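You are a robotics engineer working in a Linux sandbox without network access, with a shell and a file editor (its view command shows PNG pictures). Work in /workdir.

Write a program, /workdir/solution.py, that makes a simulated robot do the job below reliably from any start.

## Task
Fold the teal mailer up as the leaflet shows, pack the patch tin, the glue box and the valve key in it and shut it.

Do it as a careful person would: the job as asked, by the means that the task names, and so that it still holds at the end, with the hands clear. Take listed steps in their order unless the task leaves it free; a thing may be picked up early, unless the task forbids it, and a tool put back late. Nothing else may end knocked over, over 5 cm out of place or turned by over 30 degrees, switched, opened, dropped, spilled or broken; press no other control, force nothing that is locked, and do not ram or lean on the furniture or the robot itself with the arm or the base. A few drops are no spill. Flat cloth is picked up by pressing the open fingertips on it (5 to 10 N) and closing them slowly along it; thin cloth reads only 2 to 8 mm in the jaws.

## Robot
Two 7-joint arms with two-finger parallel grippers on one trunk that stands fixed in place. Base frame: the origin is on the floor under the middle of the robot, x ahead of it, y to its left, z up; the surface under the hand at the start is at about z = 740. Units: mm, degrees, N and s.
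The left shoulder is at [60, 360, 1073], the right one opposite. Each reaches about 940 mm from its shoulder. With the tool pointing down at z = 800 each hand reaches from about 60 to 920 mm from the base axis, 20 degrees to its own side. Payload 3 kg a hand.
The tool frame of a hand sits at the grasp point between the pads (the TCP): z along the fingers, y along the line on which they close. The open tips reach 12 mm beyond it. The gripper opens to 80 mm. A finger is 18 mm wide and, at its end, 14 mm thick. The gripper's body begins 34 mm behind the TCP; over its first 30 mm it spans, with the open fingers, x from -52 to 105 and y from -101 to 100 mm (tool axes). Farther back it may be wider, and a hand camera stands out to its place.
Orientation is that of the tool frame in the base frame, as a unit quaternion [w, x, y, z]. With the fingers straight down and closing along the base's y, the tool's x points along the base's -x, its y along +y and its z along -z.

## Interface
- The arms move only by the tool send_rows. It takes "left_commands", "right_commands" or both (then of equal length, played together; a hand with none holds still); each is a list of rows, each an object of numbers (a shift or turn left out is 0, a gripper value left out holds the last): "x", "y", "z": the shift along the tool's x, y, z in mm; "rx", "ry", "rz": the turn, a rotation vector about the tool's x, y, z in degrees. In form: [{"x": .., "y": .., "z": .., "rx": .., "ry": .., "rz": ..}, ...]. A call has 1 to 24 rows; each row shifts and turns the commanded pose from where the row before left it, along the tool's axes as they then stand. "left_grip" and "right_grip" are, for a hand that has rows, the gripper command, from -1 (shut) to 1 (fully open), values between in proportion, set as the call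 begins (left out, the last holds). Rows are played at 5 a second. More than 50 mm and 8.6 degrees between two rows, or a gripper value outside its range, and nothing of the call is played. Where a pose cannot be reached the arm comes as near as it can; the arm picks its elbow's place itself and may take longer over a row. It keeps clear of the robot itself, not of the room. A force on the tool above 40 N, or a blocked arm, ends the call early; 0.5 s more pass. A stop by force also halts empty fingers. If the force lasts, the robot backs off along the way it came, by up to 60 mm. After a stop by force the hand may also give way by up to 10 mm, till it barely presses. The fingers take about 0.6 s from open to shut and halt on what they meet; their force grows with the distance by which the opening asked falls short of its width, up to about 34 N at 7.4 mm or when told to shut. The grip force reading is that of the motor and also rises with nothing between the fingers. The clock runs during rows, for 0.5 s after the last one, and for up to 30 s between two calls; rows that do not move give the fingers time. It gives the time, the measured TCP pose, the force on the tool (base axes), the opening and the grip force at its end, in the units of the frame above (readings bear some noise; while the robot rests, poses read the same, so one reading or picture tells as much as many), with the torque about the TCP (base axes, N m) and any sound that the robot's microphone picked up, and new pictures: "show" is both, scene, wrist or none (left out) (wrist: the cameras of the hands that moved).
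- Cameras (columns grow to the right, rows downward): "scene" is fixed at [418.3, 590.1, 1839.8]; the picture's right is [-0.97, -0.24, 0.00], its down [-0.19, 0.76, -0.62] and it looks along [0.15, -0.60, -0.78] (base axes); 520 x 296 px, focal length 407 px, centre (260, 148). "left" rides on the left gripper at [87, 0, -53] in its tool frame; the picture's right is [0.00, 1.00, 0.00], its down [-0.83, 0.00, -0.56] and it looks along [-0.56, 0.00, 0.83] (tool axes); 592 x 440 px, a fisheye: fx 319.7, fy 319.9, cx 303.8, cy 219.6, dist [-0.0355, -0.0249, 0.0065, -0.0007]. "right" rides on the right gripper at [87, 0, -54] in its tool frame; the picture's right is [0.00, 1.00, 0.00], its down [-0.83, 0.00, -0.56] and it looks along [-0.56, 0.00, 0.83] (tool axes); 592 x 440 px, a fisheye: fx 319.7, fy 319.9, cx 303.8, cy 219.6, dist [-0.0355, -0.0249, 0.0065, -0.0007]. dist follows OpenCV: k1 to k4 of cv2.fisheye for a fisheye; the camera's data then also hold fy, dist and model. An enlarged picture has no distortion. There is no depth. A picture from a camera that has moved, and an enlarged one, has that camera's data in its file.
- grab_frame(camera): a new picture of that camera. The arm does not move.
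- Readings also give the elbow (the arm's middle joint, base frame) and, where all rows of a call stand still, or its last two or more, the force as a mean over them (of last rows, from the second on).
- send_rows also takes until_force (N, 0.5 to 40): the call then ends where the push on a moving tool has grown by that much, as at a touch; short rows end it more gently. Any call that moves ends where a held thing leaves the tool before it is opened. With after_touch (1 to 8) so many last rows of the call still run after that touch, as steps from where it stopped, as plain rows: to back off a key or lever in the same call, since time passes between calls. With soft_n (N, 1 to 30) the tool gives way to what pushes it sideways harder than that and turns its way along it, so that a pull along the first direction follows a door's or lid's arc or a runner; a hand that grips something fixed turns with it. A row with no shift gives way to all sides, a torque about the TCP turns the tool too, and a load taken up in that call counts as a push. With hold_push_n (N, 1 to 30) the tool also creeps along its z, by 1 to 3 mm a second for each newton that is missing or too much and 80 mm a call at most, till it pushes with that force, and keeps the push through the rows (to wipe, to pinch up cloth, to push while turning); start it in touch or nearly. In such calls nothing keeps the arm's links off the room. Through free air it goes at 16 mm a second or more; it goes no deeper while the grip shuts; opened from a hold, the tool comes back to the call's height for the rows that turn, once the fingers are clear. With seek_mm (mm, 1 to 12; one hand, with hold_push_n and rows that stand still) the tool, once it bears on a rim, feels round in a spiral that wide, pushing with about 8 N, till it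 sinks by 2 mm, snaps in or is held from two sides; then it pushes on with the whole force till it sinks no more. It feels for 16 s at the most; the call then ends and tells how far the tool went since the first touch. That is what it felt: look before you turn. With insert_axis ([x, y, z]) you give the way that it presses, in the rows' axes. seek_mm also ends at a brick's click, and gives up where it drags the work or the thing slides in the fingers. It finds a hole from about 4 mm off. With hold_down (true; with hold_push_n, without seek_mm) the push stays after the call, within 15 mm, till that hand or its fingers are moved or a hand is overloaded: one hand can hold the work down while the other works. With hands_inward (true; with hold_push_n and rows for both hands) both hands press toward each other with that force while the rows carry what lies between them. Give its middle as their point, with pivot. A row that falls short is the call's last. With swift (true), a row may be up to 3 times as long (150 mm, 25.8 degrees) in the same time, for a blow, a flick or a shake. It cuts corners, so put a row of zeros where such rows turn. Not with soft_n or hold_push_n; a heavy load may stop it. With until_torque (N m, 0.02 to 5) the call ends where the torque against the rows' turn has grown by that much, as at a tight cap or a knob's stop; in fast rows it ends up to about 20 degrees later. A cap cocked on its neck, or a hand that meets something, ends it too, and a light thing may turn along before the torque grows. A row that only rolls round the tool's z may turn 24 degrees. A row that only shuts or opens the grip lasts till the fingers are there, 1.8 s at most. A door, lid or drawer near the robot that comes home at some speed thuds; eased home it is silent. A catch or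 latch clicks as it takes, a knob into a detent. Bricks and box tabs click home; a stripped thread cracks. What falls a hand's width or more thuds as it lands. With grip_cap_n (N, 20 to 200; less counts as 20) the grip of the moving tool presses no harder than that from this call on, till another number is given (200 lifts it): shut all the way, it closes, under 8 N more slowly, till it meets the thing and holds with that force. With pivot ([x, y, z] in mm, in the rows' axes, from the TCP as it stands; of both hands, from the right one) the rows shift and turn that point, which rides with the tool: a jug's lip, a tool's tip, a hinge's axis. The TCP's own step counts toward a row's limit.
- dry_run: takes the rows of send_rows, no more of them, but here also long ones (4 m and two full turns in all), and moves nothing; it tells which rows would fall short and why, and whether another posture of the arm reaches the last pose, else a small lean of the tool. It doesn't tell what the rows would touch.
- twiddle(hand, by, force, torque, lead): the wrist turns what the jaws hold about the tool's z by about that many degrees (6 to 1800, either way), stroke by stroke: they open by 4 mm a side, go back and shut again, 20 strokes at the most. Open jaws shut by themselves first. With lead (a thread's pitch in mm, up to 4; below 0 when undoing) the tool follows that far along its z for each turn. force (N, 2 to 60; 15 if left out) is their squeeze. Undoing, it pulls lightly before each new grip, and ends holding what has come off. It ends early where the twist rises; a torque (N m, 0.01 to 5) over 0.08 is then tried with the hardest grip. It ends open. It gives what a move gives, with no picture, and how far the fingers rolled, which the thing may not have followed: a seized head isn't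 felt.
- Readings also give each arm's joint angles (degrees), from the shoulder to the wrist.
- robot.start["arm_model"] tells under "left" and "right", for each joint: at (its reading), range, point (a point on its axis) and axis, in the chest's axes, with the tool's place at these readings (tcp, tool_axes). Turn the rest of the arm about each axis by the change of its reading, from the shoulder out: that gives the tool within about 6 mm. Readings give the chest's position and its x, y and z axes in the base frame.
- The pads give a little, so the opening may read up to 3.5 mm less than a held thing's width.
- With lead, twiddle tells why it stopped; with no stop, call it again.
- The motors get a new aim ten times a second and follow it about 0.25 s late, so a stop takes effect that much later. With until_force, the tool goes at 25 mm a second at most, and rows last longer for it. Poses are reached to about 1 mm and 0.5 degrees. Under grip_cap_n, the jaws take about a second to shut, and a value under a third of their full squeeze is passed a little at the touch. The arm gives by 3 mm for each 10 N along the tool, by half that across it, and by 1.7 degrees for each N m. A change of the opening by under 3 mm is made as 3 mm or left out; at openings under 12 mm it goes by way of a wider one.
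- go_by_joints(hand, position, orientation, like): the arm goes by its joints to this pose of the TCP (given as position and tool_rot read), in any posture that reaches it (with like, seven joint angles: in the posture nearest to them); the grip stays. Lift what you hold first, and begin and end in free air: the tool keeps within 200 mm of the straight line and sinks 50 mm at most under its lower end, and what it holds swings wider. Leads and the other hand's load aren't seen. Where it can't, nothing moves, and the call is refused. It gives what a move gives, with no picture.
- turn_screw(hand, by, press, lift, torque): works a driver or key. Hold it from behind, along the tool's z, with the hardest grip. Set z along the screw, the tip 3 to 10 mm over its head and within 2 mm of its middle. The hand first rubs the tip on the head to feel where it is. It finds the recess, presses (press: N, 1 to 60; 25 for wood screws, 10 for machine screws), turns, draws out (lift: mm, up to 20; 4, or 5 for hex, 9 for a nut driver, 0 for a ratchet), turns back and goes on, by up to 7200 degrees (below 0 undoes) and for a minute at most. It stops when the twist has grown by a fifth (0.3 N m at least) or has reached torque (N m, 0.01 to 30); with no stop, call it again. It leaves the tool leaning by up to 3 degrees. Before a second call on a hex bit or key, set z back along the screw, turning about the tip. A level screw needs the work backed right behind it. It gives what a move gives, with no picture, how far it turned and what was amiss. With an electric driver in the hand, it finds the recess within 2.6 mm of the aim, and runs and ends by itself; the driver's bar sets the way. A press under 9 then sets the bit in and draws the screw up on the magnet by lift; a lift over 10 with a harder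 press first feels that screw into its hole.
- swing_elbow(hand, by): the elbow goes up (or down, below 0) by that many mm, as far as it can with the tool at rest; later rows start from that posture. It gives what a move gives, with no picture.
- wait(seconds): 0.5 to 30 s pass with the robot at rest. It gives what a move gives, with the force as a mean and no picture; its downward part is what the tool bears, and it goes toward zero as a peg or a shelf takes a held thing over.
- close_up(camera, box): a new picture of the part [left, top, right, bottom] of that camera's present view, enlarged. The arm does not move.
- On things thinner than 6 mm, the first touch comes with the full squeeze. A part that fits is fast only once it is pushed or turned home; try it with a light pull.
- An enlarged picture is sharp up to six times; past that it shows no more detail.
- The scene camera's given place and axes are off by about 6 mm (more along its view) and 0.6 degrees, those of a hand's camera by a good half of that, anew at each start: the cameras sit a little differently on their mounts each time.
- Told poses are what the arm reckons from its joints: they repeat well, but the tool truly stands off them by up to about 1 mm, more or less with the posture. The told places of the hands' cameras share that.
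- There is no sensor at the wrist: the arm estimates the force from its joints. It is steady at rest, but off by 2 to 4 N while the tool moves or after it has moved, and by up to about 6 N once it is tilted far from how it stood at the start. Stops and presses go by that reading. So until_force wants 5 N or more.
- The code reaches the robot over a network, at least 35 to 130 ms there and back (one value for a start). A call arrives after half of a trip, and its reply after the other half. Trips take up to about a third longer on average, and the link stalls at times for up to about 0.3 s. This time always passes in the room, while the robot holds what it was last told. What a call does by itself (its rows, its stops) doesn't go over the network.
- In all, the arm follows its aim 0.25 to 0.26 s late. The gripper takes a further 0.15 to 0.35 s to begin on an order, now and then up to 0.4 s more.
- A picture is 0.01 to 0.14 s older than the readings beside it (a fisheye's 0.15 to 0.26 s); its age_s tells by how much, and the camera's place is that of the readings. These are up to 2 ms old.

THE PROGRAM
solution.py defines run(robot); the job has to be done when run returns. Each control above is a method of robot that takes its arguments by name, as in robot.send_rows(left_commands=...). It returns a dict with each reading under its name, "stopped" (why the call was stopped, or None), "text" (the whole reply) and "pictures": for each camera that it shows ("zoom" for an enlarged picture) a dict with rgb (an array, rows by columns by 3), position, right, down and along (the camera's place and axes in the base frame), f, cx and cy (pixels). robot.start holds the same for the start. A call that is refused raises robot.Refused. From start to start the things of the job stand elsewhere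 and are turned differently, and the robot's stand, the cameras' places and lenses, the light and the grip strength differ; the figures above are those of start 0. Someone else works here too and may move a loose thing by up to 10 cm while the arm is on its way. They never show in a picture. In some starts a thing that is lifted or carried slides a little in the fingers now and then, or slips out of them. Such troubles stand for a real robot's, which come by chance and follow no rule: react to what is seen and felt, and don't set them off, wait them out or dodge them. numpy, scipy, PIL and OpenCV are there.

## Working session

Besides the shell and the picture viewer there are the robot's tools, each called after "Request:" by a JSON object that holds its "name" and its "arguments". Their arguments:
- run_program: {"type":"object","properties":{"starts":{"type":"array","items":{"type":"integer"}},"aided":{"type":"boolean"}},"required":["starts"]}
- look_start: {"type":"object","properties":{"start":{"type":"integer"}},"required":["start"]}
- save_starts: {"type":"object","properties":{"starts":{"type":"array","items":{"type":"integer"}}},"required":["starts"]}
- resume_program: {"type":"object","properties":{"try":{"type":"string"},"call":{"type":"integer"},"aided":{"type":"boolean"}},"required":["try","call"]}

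Start 0 reads:
time_s: 0.0
left_position: [579.3, 33.6, 1037.7]
left_tool_rot: [0.0, 0.0, 1.0, 0.0]
left_ft_force: [0.0, 0.0, 0.0]
left_ft_torque: [0.0, 0.0, 0.0]
left_grip_width: 79.9
left_grasp_force: 0.0
left_joint angles: [27.1, 12.9, 5.4, 106.7, -1.4, 60.5, 33.1]
left_elbow: [190.9, 284.0, 1362.9]
right_position: [475.3, -474.9, 974.4]
right_tool_rot: [0.0, -0.001, 1.0, 0.0]
right_ft_force: [0.0, 0.0, 0.0]
right_ft_torque: [0.0, 0.0, 0.0]
right_grip_width: 79.9
right_grasp_force: 0.1
right_joint angles: [-16.6, -11.8, 1.2, 147.6, 0.3, 44.2, -15.8]
right_elbow: [75.9, -363.1, 1399.0]
chest position: [-0.0, 0.0, 1073.0]
chest axes: [[1.0, 0.0, 0.0], [0.0, 1.0, 0.0], [0.0, 0.0, 1.0]]
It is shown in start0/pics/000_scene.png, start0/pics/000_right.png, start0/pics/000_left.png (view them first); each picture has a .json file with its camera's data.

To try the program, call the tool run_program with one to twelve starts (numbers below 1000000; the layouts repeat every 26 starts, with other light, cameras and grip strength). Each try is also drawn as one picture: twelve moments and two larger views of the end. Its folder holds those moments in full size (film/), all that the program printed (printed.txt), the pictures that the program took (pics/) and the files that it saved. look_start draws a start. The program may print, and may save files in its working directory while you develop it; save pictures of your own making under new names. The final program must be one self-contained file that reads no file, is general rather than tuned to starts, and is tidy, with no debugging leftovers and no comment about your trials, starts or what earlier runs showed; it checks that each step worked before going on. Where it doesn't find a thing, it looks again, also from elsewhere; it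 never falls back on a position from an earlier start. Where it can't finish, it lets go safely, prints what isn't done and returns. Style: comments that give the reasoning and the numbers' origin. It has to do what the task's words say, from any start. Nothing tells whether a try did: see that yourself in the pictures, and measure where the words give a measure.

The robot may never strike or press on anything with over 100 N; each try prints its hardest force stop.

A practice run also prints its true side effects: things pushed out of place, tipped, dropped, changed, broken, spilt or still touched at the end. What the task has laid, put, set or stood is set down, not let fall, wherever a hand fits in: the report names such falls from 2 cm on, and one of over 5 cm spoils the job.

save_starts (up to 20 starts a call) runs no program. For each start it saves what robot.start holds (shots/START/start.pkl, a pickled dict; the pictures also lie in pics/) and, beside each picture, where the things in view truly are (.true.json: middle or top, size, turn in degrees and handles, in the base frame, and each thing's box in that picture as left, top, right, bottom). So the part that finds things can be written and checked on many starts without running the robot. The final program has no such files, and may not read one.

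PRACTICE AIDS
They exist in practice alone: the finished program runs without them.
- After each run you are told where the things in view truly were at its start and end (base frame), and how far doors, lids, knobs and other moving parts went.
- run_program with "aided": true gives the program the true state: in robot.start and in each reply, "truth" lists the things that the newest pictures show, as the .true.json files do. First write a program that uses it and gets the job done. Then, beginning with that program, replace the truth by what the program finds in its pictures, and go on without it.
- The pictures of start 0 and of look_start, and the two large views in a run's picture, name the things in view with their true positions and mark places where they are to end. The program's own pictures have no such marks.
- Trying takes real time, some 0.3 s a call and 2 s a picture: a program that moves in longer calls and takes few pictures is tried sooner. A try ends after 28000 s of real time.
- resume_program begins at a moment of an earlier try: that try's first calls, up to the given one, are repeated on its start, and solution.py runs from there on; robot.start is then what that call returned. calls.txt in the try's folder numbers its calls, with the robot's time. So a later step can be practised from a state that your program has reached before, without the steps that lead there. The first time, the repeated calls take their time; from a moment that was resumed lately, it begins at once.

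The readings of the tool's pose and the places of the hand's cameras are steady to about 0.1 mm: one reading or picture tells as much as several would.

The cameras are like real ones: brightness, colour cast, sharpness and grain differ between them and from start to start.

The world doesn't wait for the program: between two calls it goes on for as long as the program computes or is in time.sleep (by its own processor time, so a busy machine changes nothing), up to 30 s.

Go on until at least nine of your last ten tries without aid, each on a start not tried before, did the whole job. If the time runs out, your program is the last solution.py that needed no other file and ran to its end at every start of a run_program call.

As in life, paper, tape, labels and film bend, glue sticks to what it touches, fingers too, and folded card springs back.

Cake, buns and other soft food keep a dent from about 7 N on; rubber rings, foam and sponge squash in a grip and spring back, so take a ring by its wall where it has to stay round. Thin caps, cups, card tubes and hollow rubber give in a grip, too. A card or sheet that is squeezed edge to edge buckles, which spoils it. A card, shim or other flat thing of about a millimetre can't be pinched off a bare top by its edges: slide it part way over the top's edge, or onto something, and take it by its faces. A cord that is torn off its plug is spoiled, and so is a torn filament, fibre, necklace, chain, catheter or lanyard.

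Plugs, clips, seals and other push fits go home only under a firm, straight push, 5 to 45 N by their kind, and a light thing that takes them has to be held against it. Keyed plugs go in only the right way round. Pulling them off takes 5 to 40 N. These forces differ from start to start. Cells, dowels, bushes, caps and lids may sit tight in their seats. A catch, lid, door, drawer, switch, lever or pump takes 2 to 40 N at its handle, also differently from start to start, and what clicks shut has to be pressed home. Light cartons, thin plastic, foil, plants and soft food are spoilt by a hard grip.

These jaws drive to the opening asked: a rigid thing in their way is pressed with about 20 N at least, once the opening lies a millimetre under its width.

```bash
cd /workdir && ls -laR . | head -50 && cat start0/pics/*.json; nproc; free -g; python3 -V
```

```text
.:
total 16
drwxr-xr-x  4 agent agent 4096 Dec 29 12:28 .
drwxr-xr-x 22 root  root  4096 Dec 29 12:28 ..
drwxr-xr-x  2 agent agent 4096 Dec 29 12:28 pics
drwxr-xr-x  3 agent agent 4096 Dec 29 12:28 start0

./pics:
total 8
drwxr-xr-x 2 agent agent 4096 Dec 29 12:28 .
drwxr-xr-x 4 agent agent 4096 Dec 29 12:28 ..

./start0:
total 12
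drwxr-xr-x 3 agent agent 4096 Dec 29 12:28 .
drwxr-xr-x 4 agent agent 4096 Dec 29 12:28 ..
drwxr-xr-x 2 agent agent 4096 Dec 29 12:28 pics

./start0/pics:
total 996
drwxr-xr-x 2 agent agent   4096 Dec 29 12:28 .
drwxr-xr-x 3 agent agent   4096 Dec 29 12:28 ..
-rw-r--r-- 1 agent agent    270 Jan  1  1970 000_left.json
-rw-r--r-- 1 agent agent 356074 Jan  1  1970 000_left.png
-rw-r--r-- 1 agent agent    271 Jan  1  1970 000_right.json
-rw-r--r-- 1 agent agent 396443 Jan  1  1970 000_right.png
-rw-r--r-- 1 agent agent    196 Jan  1  1970 000_scene.json
-rw-r--r-- 1 agent agent 245259 Jan  1  1970 000_scene.png
{"position": [492.1, 32.9, 1091.9], "right": [0.0005, 1.0, 0.0024], "down": [0.8268, -0.0017, 0.5625], "along": [0.5625, 0.0018, -0.8269], "f": 319.7, "cx": 303.8, "cy": 219.6, "fy": 319.9, "dist": [-0.0355, -0.0249, 0.0065, -0.0007], "model": "fisheye", "age_s": 0.252}{"position": [389.0, -474.6, 1028.9], "right": [-0.0012, 1.0, 0.0016], "down": [0.8267, 0.0001, 0.5627], "along": [0.5627, 0.002, -0.8267], "f": 319.7, "cx": 303.8, "cy": 219.6, "fy": 319.9, "dist": [-0.0355, -0.0249, 0.0065, -0.0007], "model": "fisheye", "age_s": 0.168}{"position": [418.3, 590.1, 1839.8], "right": [-0.9696, -0.2446, 0.0], "down": [-0.1918, 0.7602, -0.6208], "along": [0.1519, -0.6019, -0.784], "f": 406.6, "cx": 260.0, "cy": 148.0, "age_s": 0.015}2
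               total        used        free      shared  buff/cache   available
Mem:               3           0           3           0           0           3
Swap:              0           0           0
Python 3.13.15
```

View /workdir/start0/pics/000_scene.png

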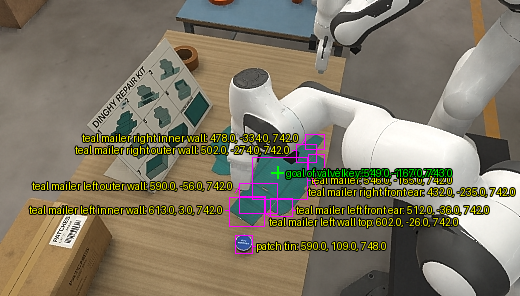

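View /workdir/start0/pics/000_left.png

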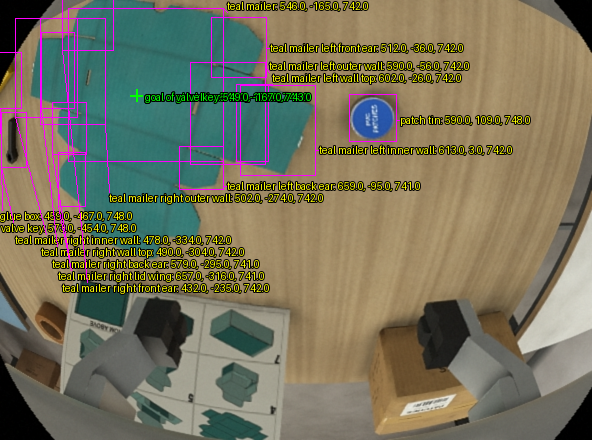

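View /workdir/start0/pics/000_right.png

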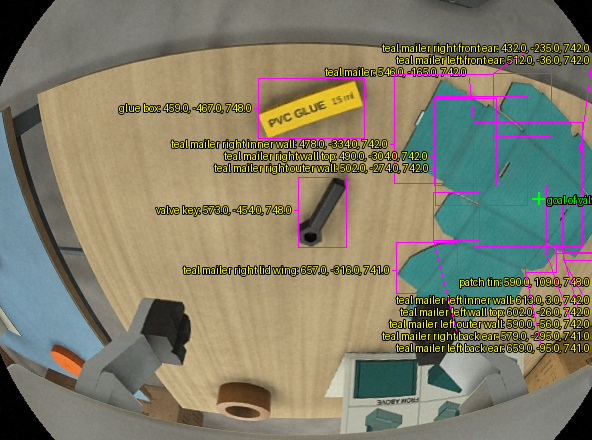

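Request:
{"name": "save_starts", "arguments": {"starts": [0,1,2,3,4,5,6,7,8,9,10,11,12,13,14,15,16,17,18,19]}}

```text
shots/0: start.pkl, pics/000_scene.true.json, pics/000_right.true.json, pics/000_left.true.json
shots/1: start.pkl, pics/000_scene.true.json, pics/000_right.true.json, pics/000_left.true.json
shots/2: start.pkl, pics/000_scene.true.json, pics/000_right.true.json, pics/000_left.true.json
shots/3: start.pkl, pics/000_scene.true.json, pics/000_right.true.json, pics/000_left.true.json
shots/4: start.pkl, pics/000_scene.true.json, pics/000_right.true.json, pics/000_left.true.json
shots/5: start.pkl, pics/000_scene.true.json, pics/000_right.true.json, pics/000_left.true.json
shots/6: start.pkl, pics/000_scene.true.json, pics/000_right.true.json, pics/000_left.true.json
shots/7: start.pkl, pics/000_scene.true.json, pics/000_right.true.json, pics/000_left.true.json
shots/8: start.pkl, pics/000_scene.true.json, pics/000_right.true.json, pics/000_left.true.json
shots/9: start.pkl, pics/000_scene.true.json, pics/000_right.true.json, pics/000_left.true.json
shots/10: start.pkl, pics/000_scene.true.json, pics/000_right.true.json, pics/000_left.true.json
shots/11: start.pkl, pics/000_scene.true.json, pics/000_right.true.json, pics/000_left.true.json
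shots/12: start.pkl, pics/000_scene.true.json, pics/000_right.true.json, pics/000_left.true.json
shots/13: start.pkl, pics/000_scene.true.json, pics/000_right.true.json, pics/000_left.true.json
shots/14: start.pkl, pics/000_scene.true.json, pics/000_right.true.json, pics/000_left.true.json
shots/15: start.pkl, pics/000_scene.true.json, pics/000_right.true.json, pics/000_left.true.json
shots/16: start.pkl, pics/000_scene.true.json, pics/000_right.true.json, pics/000_left.true.json
shots/17: start.pkl, pics/000_scene.true.json, pics/000_right.true.json, pics/000_left.true.json
shots/18: start.pkl, pics/000_scene.true.json, pics/000_right.true.json, pics/000_left.true.json
shots/19: start.pkl, pics/000_scene.true.json, pics/000_right.true.json, pics/000_left.true.json
```

Request:
{"name": "save_starts", "arguments": {"starts": [20,21,22,23,24,25]}}

```text
shots/20: start.pkl, pics/000_scene.true.json, pics/000_right.true.json, pics/000_left.true.json
shots/21: start.pkl, pics/000_scene.true.json, pics/000_right.true.json, pics/000_left.true.json
shots/22: start.pkl, pics/000_scene.true.json, pics/000_right.true.json, pics/000_left.true.json
shots/23: start.pkl, pics/000_scene.true.json, pics/000_right.true.json, pics/000_left.true.json
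shots/24: start.pkl, pics/000_scene.true.json, pics/000_right.true.json, pics/000_left.true.json
shots/25: start.pkl, pics/000_scene.true.json, pics/000_right.true.json, pics/000_left.true.json
```

```bash
cd /workdir && ls shots/0/pics; cat shots/0/pics/000_right.true.json; echo; cat shots/0/pics/000_left.true.json; python3 -c "
import pickle
s=pickle.load(open('shots/0/start.pkl','rb'))
for k,v in s.items():
    if k=='pictures':
        for c,p in v.items(): print(c,{a:(b if a!='rgb' else b.shape) for a,b in p.items()})
    else: print(k,repr(v))
"; pip list 2>/dev/null
```

```text
000_left.json
000_left.png
000_left.true.json
000_right.json
000_right.png
000_right.true.json
000_scene.json
000_scene.png
000_scene.true.json
{"time_s": 0.0, "things": [{"name": "teal mailer", "centre": [546.0, -165.0, 742.0], "size": [176.0, 103.0, 3.0], "yaw": -112.0, "tilt": 0, "foot_top_z": [740.0, 743.0], "box": [473, 122, 582, 246]}, {"name": "patch tin", "centre": [590.0, 109.0, 748.0], "size": [50.0, 50.0, 16.0], "yaw": -172.0, "tilt": 0, "foot_top_z": [740.0, 756.0], "box": [606, 210, 623, 238]}, {"name": "teal mailer inside", "top": [549.0, -167.0, 743.0], "size": [132.0, 76.0], "yaw": -112.0}, {"name": "glue box", "centre": [459.0, -467.0, 748.0], "size": [90.0, 24.0, 16.0], "yaw": 111.0, "tilt": 0, "foot_top_z": [740.0, 756.0], "box": [258, 78, 364, 138]}, {"name": "valve key", "centre": [573.0, -454.0, 748.0], "size": [84.0, 28.0, 16.0], "yaw": 155.0, "tilt": 0, "foot_top_z": [740.0, 756.0], "box": [298, 177, 346, 247]}, {"name": "teal mailer right inner wall", "centre": [478.0, -334.0, 742.0], "handles": [[470.0, -353.0, 742.0]], "moves": "turns", "axis": [-0.93, 0.37, 0.0], "pivot": [488.0, -307.0, 742.0], "now": -0.0, "shut_open": [90.0, 0.0], "box": [394, 74, 493, 183]},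 {"name": "teal mailer right wall top", "centre": [490.0, -304.0, 742.0], "moves": "turns", "axis": [-0.93, 0.37, 0.0], "pivot": [491.0, -301.0, 742.0], "now": -0.0, "shut_open": [90.0, 0.0], "box": [434, 98, 496, 185]}, {"name": "teal mailer left inner wall", "centre": [613.0, 3.0, 742.0], "handles": [[621.0, 22.0, 742.0]], "moves": "turns", "axis": [0.93, -0.37, 0.0], "pivot": [603.0, -23.0, 742.0], "now": -0.0, "shut_open": [90.0, 0.0], "box": [563, 204, 602, 260]}, {"name": "teal mailer left wall top", "centre": [602.0, -26.0, 742.0], "moves": "turns", "axis": [0.93, -0.37, 0.0], "pivot": [600.0, -30.0, 742.0], "now": -0.0, "shut_open": [90.0, 0.0], "box": [562, 203, 593, 252]}, {"name": "teal mailer right outer wall", "centre": [502.0, -274.0, 742.0], "moves": "turns", "axis": [-0.93, 0.37, 0.0], "pivot": [513.0, -247.0, 742.0], "now": 0.0, "shut_open": [90.0, 0.0], "box": [435, 96, 527, 205]}, {"name": "teal mailer left outer wall", "centre": [590.0, -56.0, 742.0], "moves": "turns", "axis": [0.93, -0.37, 0.0], "pivot": [579.0, -84.0, 742.0], "now": 0.0, "shut_open": [90.0, 0.0], "box": [546, 185, 593, 253]}, {"name": "teal mailer left front ear", "centre": [512.0, -36.0, 742.0], "handles": [[522.0, -22.0, 742.0]], "moves": "turns", "axis": [0.93, -0.37, 0.0], "pivot": [502.0, -56.0, 742.0], "now": 0.0, "shut_open": [90.0, 0.0], "box": [579, 155, 603, 199]}, {"name": "teal mailer right back ear", "centre": [579.0, -295.0, 741.0], "handles": [[569.0, -309.0, 741.0]], "moves": "turns", "axis": [-0.93, 0.37, 0.0], "pivot": [589.0, -275.0, 741.0], "now": -0.0, "shut_open": [90.0, 0.0], "box": [433, 192, 479, 240]}, {"name": "teal mailer left back ear", "centre": [659.0, -95.0, 741.0], "handles": [[662.0, -78.0, 742.0]], "moves": "turns", "axis": [0.93, -0.37, 0.0], "pivot":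 [653.0, -117.0, 741.0], "now": 0.0, "shut_open": [90.0, 0.0], "box": [525, 243, 556, 272]}, {"name": "teal mailer right lid wing", "centre": [657.0, -316.0, 741.0], "handles": [[659.0, -338.0, 741.0]], "moves": "turns", "axis": [-0.93, 0.37, 0.0], "pivot": [663.0, -296.0, 741.0], "now": 0.0, "shut_open": [90.0, 0.0], "box": [396, 242, 457, 293]}, {"name": "teal mailer right front ear", "centre": [432.0, -235.0, 742.0], "handles": [[429.0, -253.0, 742.0]], "moves": "turns", "axis": [-0.93, 0.37, 0.0], "pivot": [439.0, -214.0, 742.0], "now": 0.0, "shut_open": [90.0, 0.0], "box": [493, 73, 551, 136]}]}
{"time_s": 0.0, "things": [{"name": "teal mailer", "centre": [546.0, -165.0, 742.0], "size": [176.0, 103.0, 3.0], "yaw": -112.0, "tilt": 0, "foot_top_z": [740.0, 743.0], "box": [68, 8, 223, 161]}, {"name": "patch tin", "centre": [590.0, 109.0, 748.0], "size": [50.0, 50.0, 16.0], "yaw": -172.0, "tilt": 0, "foot_top_z": [740.0, 756.0], "box": [349, 94, 396, 141]}, {"name": "teal mailer inside", "top": [549.0, -167.0, 743.0], "size": [132.0, 76.0], "yaw": -112.0}, {"name": "glue box", "centre": [459.0, -467.0, 748.0], "size": [90.0, 24.0, 16.0], "yaw": 111.0, "tilt": 0, "foot_top_z": [740.0, 756.0], "box": [-17, 52, 21, 108]}, {"name": "valve key", "centre": [573.0, -454.0, 748.0], "size": [84.0, 28.0, 16.0], "yaw": 155.0, "tilt": 0, "foot_top_z": [740.0, 756.0], "box": [1, 112, 26, 167]}, {"name": "teal mailer right inner wall", "centre": [478.0, -334.0, 742.0], "handles": [[470.0, -353.0, 742.0]], "moves": "turns", "axis": [-0.93, 0.37, 0.0], "pivot": [488.0, -307.0, 742.0], "now": -0.0, "shut_open": [90.0, 0.0], "box": [15, 18, 77, 117]}, {"name": "teal mailer right wall top", "centre": [490.0, -304.0, 742.0], "moves": "turns", "axis": [-0.93, 0.37, 0.0], "pivot": [491.0, -301.0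, 742.0], "now": -0.0, "shut_open": [90.0, 0.0], "box": [41, 32, 74, 108]}, {"name": "teal mailer left inner wall", "centre": [613.0, 3.0, 742.0], "handles": [[621.0, 22.0, 742.0]], "moves": "turns", "axis": [0.93, -0.37, 0.0], "pivot": [603.0, -23.0, 742.0], "now": -0.0, "shut_open": [90.0, 0.0], "box": [240, 85, 315, 175]}, {"name": "teal mailer left wall top", "centre": [602.0, -26.0, 742.0], "moves": "turns", "axis": [0.93, -0.37, 0.0], "pivot": [600.0, -30.0, 742.0], "now": -0.0, "shut_open": [90.0, 0.0], "box": [236, 84, 268, 161]}, {"name": "teal mailer right outer wall", "centre": [502.0, -274.0, 742.0], "moves": "turns", "axis": [-0.93, 0.37, 0.0], "pivot": [513.0, -247.0, 742.0], "now": 0.0, "shut_open": [90.0, 0.0], "box": [40, 18, 105, 124]}, {"name": "teal mailer left outer wall", "centre": [590.0, -56.0, 742.0], "moves": "turns", "axis": [0.93, -0.37, 0.0], "pivot": [579.0, -84.0, 742.0], "now": 0.0, "shut_open": [90.0, 0.0], "box": [190, 62, 265, 164]}, {"name": "teal mailer left front ear", "centre": [512.0, -36.0, 742.0], "handles": [[522.0, -22.0, 742.0]], "moves": "turns", "axis": [0.93, -0.37, 0.0], "pivot": [502.0, -56.0, 742.0], "now": 0.0, "shut_open": [90.0, 0.0], "box": [211, 17, 266, 77]}, {"name": "teal mailer right back ear", "centre": [579.0, -295.0, 741.0], "handles": [[569.0, -309.0, 741.0]], "moves": "turns", "axis": [-0.93, 0.37, 0.0], "pivot": [589.0, -275.0, 741.0], "now": -0.0, "shut_open": [90.0, 0.0], "box": [52, 102, 86, 154]}, {"name": "teal mailer left back ear", "centre": [659.0, -95.0, 741.0], "handles": [[662.0, -78.0, 742.0]], "moves": "turns", "axis": [0.93, -0.37, 0.0], "pivot": [653.0, -117.0, 741.0], "now": 0.0, "shut_open": [90.0, 0.0], "box": [179, 146, 223, 189]}, {"name": "teal mailer right lid wing", "centre": [657.0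, -316.0, 741.0], "handles": [[659.0, -338.0, 741.0]], "moves": "turns", "axis": [-0.93, 0.37, 0.0], "pivot": [663.0, -296.0, 741.0], "now": 0.0, "shut_open": [90.0, 0.0], "box": [58, 152, 85, 206]}, {"name": "teal mailer right front ear", "centre": [432.0, -235.0, 742.0], "handles": [[429.0, -253.0, 742.0]], "moves": "turns", "axis": [-0.93, 0.37, 0.0], "pivot": [439.0, -214.0, 742.0], "now": 0.0, "shut_open": [90.0, 0.0], "box": [62, -8, 113, 50]}]}stopped None
text 'time_s: 0.0\nleft_position: [579.3, 33.6, 1037.7]\nleft_tool_rot: [0.0, 0.0, 1.0, 0.0]\nleft_ft_force: [0.0, 0.0, 0.0]\nleft_ft_torque: [0.0, 0.0, 0.0]\nleft_grip_width: 79.9\nleft_grasp_force: 0.0\nleft_joint angles: [27.1, 12.9, 5.4, 106.7, -1.4, 60.5, 33.1]\nleft_elbow: [190.9, 284.0, 1362.9]\nright_position: [475.3, -474.9, 974.4]\nright_tool_rot: [0.0, -0.001, 1.0, 0.0]\nright_ft_force: [0.0, 0.0, 0.0]\nright_ft_torque: [0.0, 0.0, 0.0]\nright_grip_width: 79.9\nright_grasp_force: 0.1\nright_joint angles: [-16.6, -11.8, 1.2, 147.6, 0.3, 44.2, -15.8]\nright_elbow: [75.9, -363.1, 1399.0]\nchest position: [-0.0, 0.0, 1073.0]\nchest axes: [[1.0, 0.0, 0.0], [0.0, 1.0, 0.0], [0.0, 0.0, 1.0]]'
time_s 0.0
left_position [579.3, 33.6, 1037.7]
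left_tool_rot [0.0, 0.0, 1.0, 0.0]
left_ft_force [0.0, 0.0, 0.0]
left_ft_torque [0.0, 0.0, 0.0]
left_grip_width 79.9
left_grasp_force 0.0
left_joint angles [27.1, 12.9, 5.4, 106.7, -1.4, 60.5, 33.1]
left_elbow [190.9, 284.0, 1362.9]
right_position [475.3, -474.9, 974.4]
right_tool_rot [0.0, -0.001, 1.0, 0.0]
right_ft_force [0.0, 0.0, 0.0]
right_ft_torque [0.0, 0.0, 0.0]
right_grip_width 79.9
right_grasp_force 0.1
right_joint angles [-16.6, -11.8, 1.2, 147.6, 0.3, 44.2, -15.8]
right_elbow [75.9, -363.1, 1399.0]
chest position [-0.0, 0.0, 1073.0]
chest axes [[1.0, 0.0, 0.0], [0.0, 1.0, 0.0], [0.0, 0.0, 1.0]]
scene {'position': array([ 418.3,  590.1, 1839.8]), 'right': array([-0.9696, -0.2446,  0.    ]), 'down': array([-0.1918,  0.7602, -0.6208]), 'along': array([ 0.1519, -0.6019, -0.784 ]), 'f': 406.6, 'cx': 260.0, 'cy': 148.0, 'age_s': 0.015, 'rgb': (296, 520, 3)}
right {'position': array([ 389. , -474.6, 1028.9]), 'right': array([-0.0012,  1.    ,  0.0016]), 'down': array([8.267e-01, 1.000e-04, 5.627e-01]), 'along': array([ 0.5627,  0.002 , -0.8267]), 'f': 319.7, 'cx': 303.8, 'cy': 219.6, 'fy': 319.9, 'dist': array([-0.0355, -0.0249,  0.0065, -0.0007]), 'model': 'fisheye', 'age_s': 0.168, 'rgb': (440, 592, 3)}
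left {'position': array([ 492.1,   32.9, 1091.9]), 'right': array([5.0e-04, 1.0e+00, 2.4e-03]), 'down': array([ 0.8268, -0.0017,  0.5625]), 'along': array([ 0.5625,  0.0018, -0.8269]), 'f': 319.7, 'cx': 303.8, 'cy': 219.6, 'fy': 319.9, 'dist': array([-0.0355, -0.0249,  0.0065, -0.0007]), 'model': 'fisheye', 'age_s': 0.252, 'rgb': (440, 592, 3)}
arm_model {'left': {'at': [27.13, 12.93, 5.42, 106.69, -1.42, 60.47, 33.09], 'range': [[-164.0, 164.0], [-99.0, 99.0], [-164.0, 164.0], [6.0, 174.0], [-164.0, 164.0], [-33.0, 179.0], [-209.0, 119.0]], 'point': [[60.0, 360.0, 0.0], [60.0, 360.0, 0.0], [122.9, 327.8, 308.0], [190.6, 284.3, 289.6], [505.6, 81.4, 172.0], [505.6, 81.4, 172.0], [579.3, 33.4, 64.9]], 'axis': [[0.0, 0.0, -1.0], [0.456, 0.89, 0.0], [-0.1991, 0.102, -0.9747], [0.5359, 0.8441, -0.0211], [-0.7288, 0.475, 0.4932], [0.5463, 0.8376, 0.0005], [0.0, -0.0006, 1.0]], 'slides': [False, False, False, False, False, False, False], 'tcp': [579.3, 33.5, -35.1], 'tool_axes': [[-1.0, 0.0005, 0.0], [0.0005, 1.0, 0.0006], [0.0, 0.0006, -1.0]]}, 'right': {'at': [-16.63, -11.83, 1.19, 147.61, 0.34, 44.21, -15.81], 'range': [[-164.0, 164.0], [-99.0, 99.0], [-164.0, 164.0], [6.0, 174.0], [-164.0, 164.0], [-33.0, 179.0], [-209.0, 119.0]], 'point': [[60.0, -360.0, 0.0], [60.0, -360.0, 0.0], [-2.1, -341.5, 309.3], [75.8, -362.9, 326.2], [390.6, -451.0, 108.5], [390.6, -451.0, 108.5], [475.3, -474.9, 1.5]], 'axis': [[0.0, 0.0, 1.0], [0.2862, 0.9582, 0.0], [-0.1964, 0.0587, 0.9788], [0.2668, 0.9638, -0.0042], [0.6713, -0.189, -0.7167], [0.2709, 0.9626, -0.0001], [0.0, -0.0001, -1.0]], 'slides': [False, False, False, False, False, False, False], 'tcp': [475.3, -474.9, -98.5], 'tool_axes': [[-1.0, -0.0016, 0.0], [-0.0016, 1.0, -0.0001], [0.0, -0.0001, -1.0]]}}
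```

```bash
cd /workdir && python3 -c "
import importlib
for m in ['numpy','scipy','PIL','cv2','matplotlib','mujoco','sklearn','skimage']:
    try: print(m, importlib.import_module(m).__version__)
    except Exception as e: print(m,'no')
"
cat > tab.py <<'E'
import json,pickle,numpy as np
for s in range(26):
    T={}
    for c in ['scene','left','right']:
        for t in json.load(open(f'shots/{s}/pics/000_{c}.true.json'))['things']: T[t['name']]=t
    st=pickle.load(open(f'shots/{s}/start.pkl','rb'))
    print(s,'L',st['left_position'],'R',st['right_position'],'chest',st['chest position'])
    for n in ['teal mailer','patch tin','glue box','valve key']:
        t=T.get(n)
        print('    ',n,(t['centre'],t['size'],t['yaw'],t['foot_top_z']) if t else None)
    print('    others',[n for n in T if not n.startswith('teal') and n not in ['patch tin','glue box','valve key']])
E
python3 tab.py
```

```text
numpy 2.3.5
scipy 1.16.1
PIL 12.3.0
cv2 4.12.0
matplotlib no
mujoco 3.10.0
sklearn no
skimage no
0 L [579.3, 33.6, 1037.7] R [475.3, -474.9, 974.4] chest [-0.0, 0.0, 1073.0]
     teal mailer ([546.0, -165.0, 742.0], [176.0, 103.0, 3.0], -112.0, [740.0, 743.0])
     patch tin ([590.0, 109.0, 748.0], [50.0, 50.0, 16.0], -172.0, [740.0, 756.0])
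     glue box ([459.0, -467.0, 748.0], [90.0, 24.0, 16.0], 111.0, [740.0, 756.0])
     valve key ([573.0, -454.0, 748.0], [84.0, 28.0, 16.0], 155.0, [740.0, 756.0])
    others []
1 L [634.6, 44.4, 993.4] R [555.7, -410.0, 998.2] chest [-0.2, -0.1, 1073.0]
     teal mailer ([470.0, -61.0, 742.0], [176.0, 103.0, 3.0], -106.0, [740.0, 743.0])
     patch tin ([402.0, 141.0, 748.0], [50.0, 50.0, 16.0], 94.0, [740.0, 756.0])
     glue box ([490.0, -323.0, 748.0], [90.0, 24.0, 16.0], 66.0, [740.0, 756.0])
     valve key ([446.0, -501.0, 748.0], [84.0, 28.0, 16.0], -4.0, [740.0, 756.0])
    others ['leaflet']
2 L [583.4, 141.8, 1076.8] R [515.8, -280.0, 1001.5] chest [-0.3, -0.0, 1073.1]
     teal mailer ([571.0, -33.0, 742.0], [176.0, 103.0, 3.0], -63.0, [740.0, 743.0])
     patch tin ([576.0, 194.0, 748.0], [50.0, 50.0, 16.0], 173.0, [740.0, 756.0])
     glue box ([507.0, -455.0, 748.0], [90.0, 24.0, 16.0], -88.0, [740.0, 756.0])
     valve key ([614.0, -309.0, 748.0], [84.0, 28.0, 16.0], 112.0, [740.0, 756.0])
    others []
3 L [483.7, -33.3, 1058.1] R [406.7, -515.2, 1019.0] chest [0.1, 0.0, 1072.9]
     teal mailer ([523.0, -224.0, 742.0], [176.0, 103.0, 3.0], -81.0, [740.0, 743.0])
     patch tin ([540.0, 140.0, 748.0], [50.0, 50.0, 16.0], 179.0, [740.0, 756.0])
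     glue box ([500.0, -507.0, 748.0], [90.0, 24.0, 16.0], 54.0, [740.0, 756.0])
     valve key ([701.0, -490.0, 748.0], [84.0, 28.0, 16.0], 128.0, [740.0, 756.0])
    others []
4 L [510.8, 182.2, 1010.0] R [461.2, -229.9, 1054.4] chest [-0.1, 0.2, 1073.1]
     teal mailer ([616.0, 50.0, 742.0], [176.0, 103.0, 3.0], -63.0, [740.0, 743.0])
     patch tin ([607.0, 324.0, 748.0], [50.0, 50.0, 16.0], -101.0, [740.0, 756.0])
     glue box ([755.0, -228.0, 748.0], [90.0, 24.0, 16.0], 21.0, [740.0, 756.0])
     valve key ([645.0, -298.0, 748.0], [84.0, 28.0, 16.0], -39.0, [740.0, 756.0])
    others []
5 L [553.2, 140.3, 1016.9] R [485.0, -330.7, 978.9] chest [0.0, -0.0, 1073.2]
     teal mailer ([574.0, -62.0, 742.0], [176.0, 103.0, 3.0], -88.0, [740.0, 743.0])
     patch tin ([713.0, 197.0, 748.0], [50.0, 50.0, 16.0], -168.0, [740.0, 756.0])
     glue box ([794.0, -274.0, 748.0], [90.0, 24.0, 16.0], -123.0, [740.0, 756.0])
     valve key ([699.0, -385.0, 748.0], [84.0, 28.0, 16.0], -101.0, [740.0, 756.0])
    others []
6 L [570.6, 103.1, 1053.1] R [504.2, -344.4, 1063.8] chest [-0.0, -0.0, 1073.0]
     teal mailer ([551.0, -71.0, 742.0], [176.0, 103.0, 3.0], -103.0, [740.0, 743.0])
     patch tin ([510.0, 188.0, 748.0], [50.0, 50.0, 16.0], -118.0, [740.0, 756.0])
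     glue box ([543.0, -387.0, 748.0], [90.0, 24.0, 16.0], 134.0, [740.0, 756.0])
     valve key ([622.0, -283.0, 748.0], [84.0, 28.0, 16.0], -71.0, [740.0, 756.0])
    others []
7 L [518.7, 95.5, 1055.3] R [531.0, -355.4, 1066.7] chest [-0.2, 0.1, 1073.0]
     teal mailer ([580.0, -29.0, 742.0], [176.0, 103.0, 3.0], -91.0, [740.0, 743.0])
     patch tin ([483.0, 162.0, 748.0], [50.0, 50.0, 16.0], 170.0, [740.0, 756.0])
     glue box ([481.0, -317.0, 748.0], [90.0, 24.0, 16.0], 36.0, [740.0, 756.0])
     valve key ([596.0, -383.0, 748.0], [84.0, 28.0, 16.0], -120.0, [740.0, 756.0])
    others []
8 L [648.7, 173.5, 1051.7] R [450.3, -264.7, 1063.9] chest [0.1, 0.0, 1072.9]
     teal mailer ([614.0, -112.0, 742.0], [176.0, 103.0, 3.0], -113.0, [740.0, 743.0])
     patch tin ([804.0, 213.0, 748.0], [50.0, 50.0, 16.0], 41.0, [740.0, 756.0])
     glue box ([723.0, -351.0, 748.0], [90.0, 24.0, 16.0], -18.0, [740.0, 756.0])
     valve key ([510.0, -377.0, 748.0], [84.0, 28.0, 16.0], 96.0, [740.0, 756.0])
    others []
9 L [483.0, 49.1, 991.2] R [476.6, -387.8, 1006.6] chest [-0.0, 0.1, 1073.2]
     teal mailer ([602.0, -142.0, 742.0], [176.0, 103.0, 3.0], -73.0, [740.0, 743.0])
     patch tin ([692.0, 129.0, 748.0], [50.0, 50.0, 16.0], 52.0, [740.0, 756.0])
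     glue box ([514.0, -473.0, 748.0], [90.0, 24.0, 16.0], -140.0, [740.0, 756.0])
     valve key ([480.0, -351.0, 748.0], [84.0, 28.0, 16.0], 165.0, [740.0, 756.0])
    others []
10 L [629.6, 275.3, 1018.4] R [600.4, -345.3, 1014.7] chest [0.0, -0.1, 1073.0]
     teal mailer ([589.0, -3.0, 742.0], [176.0, 103.0, 3.0], -71.0, [740.0, 743.0])
     patch tin ([596.0, 318.0, 748.0], [50.0, 50.0, 16.0], -133.0, [740.0, 756.0])
     glue box ([510.0, -316.0, 748.0], [90.0, 24.0, 16.0], -150.0, [740.0, 756.0])
     valve key ([701.0, -302.0, 748.0], [84.0, 28.0, 16.0], 60.0, [740.0, 756.0])
    others []
11 L [578.3, 185.2, 991.6] R [546.1, -296.4, 1077.3] chest [-0.1, 0.1, 1073.1]
     teal mailer ([548.0, -33.0, 742.0], [176.0, 103.0, 3.0], -71.0, [740.0, 743.0])
     patch tin ([726.0, 246.0, 748.0], [50.0, 50.0, 16.0], 133.0, [740.0, 756.0])
     glue box ([640.0, -403.0, 748.0], [90.0, 24.0, 16.0], 13.0, [740.0, 756.0])
     valve key ([583.0, -288.0, 748.0], [84.0, 28.0, 16.0], -177.0, [740.0, 756.0])
    others []
12 L [480.3, 65.3, 981.8] R [421.7, -296.6, 1013.0] chest [-0.1, 0.1, 1073.2]
     teal mailer ([558.0, -57.0, 742.0], [176.0, 103.0, 3.0], -122.0, [740.0, 743.0])
     patch tin ([572.0, 179.0, 748.0], [50.0, 50.0, 16.0], -55.0, [740.0, 756.0])
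     glue box ([571.0, -320.0, 748.0], [90.0, 24.0, 16.0], 99.0, [740.0, 756.0])
     valve key ([717.0, -391.0, 748.0], [84.0, 28.0, 16.0], -35.0, [740.0, 756.0])
    others []
13 L [480.3, 69.5, 1028.8] R [423.8, -328.0, 1005.8] chest [-0.1, 0.1, 1073.0]
     teal mailer ([596.0, -60.0, 742.0], [176.0, 103.0, 3.0], -107.0, [740.0, 743.0])
     patch tin ([556.0, 159.0, 748.0], [50.0, 50.0, 16.0], -114.0, [740.0, 756.0])
     glue box ([510.0, -338.0, 748.0], [90.0, 24.0, 16.0], -79.0, [740.0, 756.0])
     valve key ([608.0, -337.0, 748.0], [84.0, 28.0, 16.0], -116.0, [740.0, 756.0])
    others []
14 L [674.8, 152.4, 1006.4] R [412.6, -323.1, 1073.1] chest [0.1, -0.0, 1073.0]
     teal mailer ([580.0, -56.0, 742.0], [176.0, 103.0, 3.0], -116.0, [740.0, 743.0])
     patch tin ([461.0, 148.0, 748.0], [50.0, 50.0, 16.0], -58.0, [740.0, 756.0])
     glue box ([438.0, -360.0, 748.0], [90.0, 24.0, 16.0], 147.0, [740.0, 756.0])
     valve key ([661.0, -338.0, 748.0], [84.0, 28.0, 16.0], -146.0, [740.0, 756.0])
    others []
15 L [603.8, 296.5, 974.8] R [552.4, -246.3, 996.7] chest [-0.0, 0.1, 1073.1]
     teal mailer ([571.0, 50.0, 742.0], [176.0, 103.0, 3.0], -90.0, [740.0, 743.0])
     patch tin ([810.0, 338.0, 748.0], [50.0, 50.0, 16.0], 35.0, [740.0, 756.0])
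     glue box ([575.0, -290.0, 748.0], [90.0, 24.0, 16.0], 49.0, [740.0, 756.0])
     valve key ([660.0, -222.0, 748.0], [84.0, 28.0, 16.0], -101.0, [740.0, 756.0])
    others []
16 L [564.2, 154.4, 978.5] R [541.7, -440.8, 1002.4] chest [-0.1, 0.1, 1073.0]
     teal mailer ([617.0, -70.0, 742.0], [176.0, 103.0, 3.0], -76.0, [740.0, 743.0])
     patch tin ([595.0, 244.0, 748.0], [50.0, 50.0, 16.0], 30.0, [740.0, 756.0])
     glue box ([625.0, -492.0, 748.0], [90.0, 24.0, 16.0], -25.0, [740.0, 756.0])
     valve key ([728.0, -340.0, 748.0], [84.0, 28.0, 16.0], 165.0, [740.0, 756.0])
    others []
17 L [509.6, 112.6, 1058.2] R [440.8, -291.4, 1011.6] chest [0.0, -0.0, 1073.0]
     teal mailer ([613.0, -23.0, 742.0], [176.0, 103.0, 3.0], -74.0, [740.0, 743.0])
     patch tin ([765.0, 284.0, 748.0], [50.0, 50.0, 16.0], -12.0, [740.0, 756.0])
     glue box ([597.0, -361.0, 748.0], [90.0, 24.0, 16.0], 78.0, [740.0, 756.0])
     valve key ([527.0, -245.0, 748.0], [84.0, 28.0, 16.0], -136.0, [740.0, 756.0])
    others []
18 L [566.3, 93.4, 994.8] R [436.2, -285.3, 982.3] chest [0.0, 0.0, 1073.2]
     teal mailer ([512.0, -63.0, 742.0], [176.0, 103.0, 3.0], -65.0, [740.0, 743.0])
     patch tin ([561.0, 260.0, 748.0], [50.0, 50.0, 16.0], -139.0, [740.0, 756.0])
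     glue box ([570.0, -383.0, 748.0], [90.0, 24.0, 16.0], 148.0, [740.0, 756.0])
     valve key ([754.0, -208.0, 748.0], [84.0, 28.0, 16.0], -108.0, [740.0, 756.0])
    others []
19 L [405.8, 59.0, 1071.5] R [452.6, -429.0, 1064.7] chest [-0.2, 0.0, 1073.1]
     teal mailer ([465.0, -114.0, 742.0], [176.0, 103.0, 3.0], -124.0, [740.0, 743.0])
     patch tin ([541.0, 251.0, 748.0], [50.0, 50.0, 16.0], 120.0, [740.0, 756.0])
     glue box ([412.0, -436.0, 748.0], [90.0, 24.0, 16.0], -118.0, [740.0, 756.0])
     valve key ([647.0, -468.0, 748.0], [84.0, 28.0, 16.0], -46.0, [740.0, 756.0])
    others []
20 L [559.5, 172.5, 1037.4] R [476.4, -273.2, 973.6] chest [-0.0, -0.1, 1073.0]
     teal mailer ([611.0, -97.0, 742.0], [176.0, 103.0, 3.0], -103.0, [740.0, 743.0])
     patch tin ([688.0, 248.0, 748.0], [50.0, 50.0, 16.0], -17.0, [740.0, 756.0])
     glue box ([668.0, -336.0, 748.0], [90.0, 24.0, 16.0], -2.0, [740.0, 756.0])
     valve key ([842.0, -316.0, 748.0], [84.0, 28.0, 16.0], -76.0, [740.0, 756.0])
    others []
21 L [653.5, 107.5, 1042.0] R [416.5, -309.9, 1051.4] chest [0.2, -0.2, 1073.1]
     teal mailer ([579.0, -91.0, 742.0], [176.0, 103.0, 3.0], -63.0, [740.0, 743.0])
     patch tin ([666.0, 224.0, 748.0], [50.0, 50.0, 16.0], -27.0, [740.0, 756.0])
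     glue box ([561.0, -323.0, 748.0], [90.0, 24.0, 16.0], 174.0, [740.0, 756.0])
     valve key ([546.0, -438.0, 748.0], [84.0, 28.0, 16.0], -2.0, [740.0, 756.0])
    others []
22 L [621.4, 204.0, 972.7] R [585.9, -310.9, 1055.3] chest [0.1, -0.1, 1072.9]
     teal mailer ([562.0, 71.0, 742.0], [176.0, 103.0, 3.0], -92.0, [740.0, 743.0])
     patch tin ([455.0, 262.0, 748.0], [50.0, 50.0, 16.0], 148.0, [740.0, 756.0])
     glue box ([666.0, -201.0, 748.0], [90.0, 24.0, 16.0], 167.0, [740.0, 756.0])
     valve key ([481.0, -334.0, 748.0], [84.0, 28.0, 16.0], 63.0, [740.0, 756.0])
    others []
23 L [479.0, 77.7, 1043.9] R [573.1, -326.6, 999.1] chest [0.1, -0.0, 1073.0]
     teal mailer ([556.0, -111.0, 742.0], [176.0, 103.0, 3.0], -69.0, [740.0, 743.0])
     patch tin ([636.0, 196.0, 748.0], [50.0, 50.0, 16.0], 149.0, [740.0, 756.0])
     glue box ([801.0, -238.0, 748.0], [90.0, 24.0, 16.0], 32.0, [740.0, 756.0])
     valve key ([803.0, -345.0, 748.0], [84.0, 28.0, 16.0], -15.0, [740.0, 756.0])
    others []
24 L [554.4, 105.8, 1021.8] R [507.6, -331.4, 1072.8] chest [0.2, 0.2, 1073.0]
     teal mailer ([496.0, -48.0, 742.0], [176.0, 103.0, 3.0], -115.0, [740.0, 743.0])
     patch tin ([456.0, 175.0, 748.0], [50.0, 50.0, 16.0], 81.0, [740.0, 756.0])
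     glue box ([509.0, -456.0, 748.0], [90.0, 24.0, 16.0], 37.0, [740.0, 756.0])
     valve key ([571.0, -349.0, 748.0], [84.0, 28.0, 16.0], -155.0, [740.0, 756.0])
    others []
25 L [573.9, 211.4, 976.9] R [611.7, -276.3, 1023.7] chest [0.1, -0.0, 1072.9]
     teal mailer ([577.0, -69.0, 742.0], [176.0, 103.0, 3.0], -83.0, [740.0, 743.0])
     patch tin ([618.0, 298.0, 748.0], [50.0, 50.0, 16.0], 167.0, [740.0, 756.0])
     glue box ([444.0, -200.0, 748.0], [90.0, 24.0, 16.0], 109.0, [740.0, 756.0])
     valve key ([731.0, -252.0, 748.0], [84.0, 28.0, 16.0], -154.0, [740.0, 756.0])
    others []
```

```bash
cd /workdir && python3 -c "
from PIL import Image
im=Image.new('RGB',(520*4,296*7))
for s in range(26):
    im.paste(Image.open(f'shots/{s}/pics/000_scene.png'),((s%4)*520,(s//4)*296))
im.save('pics/all_scene.png')
"
```

```text
(no output)
```

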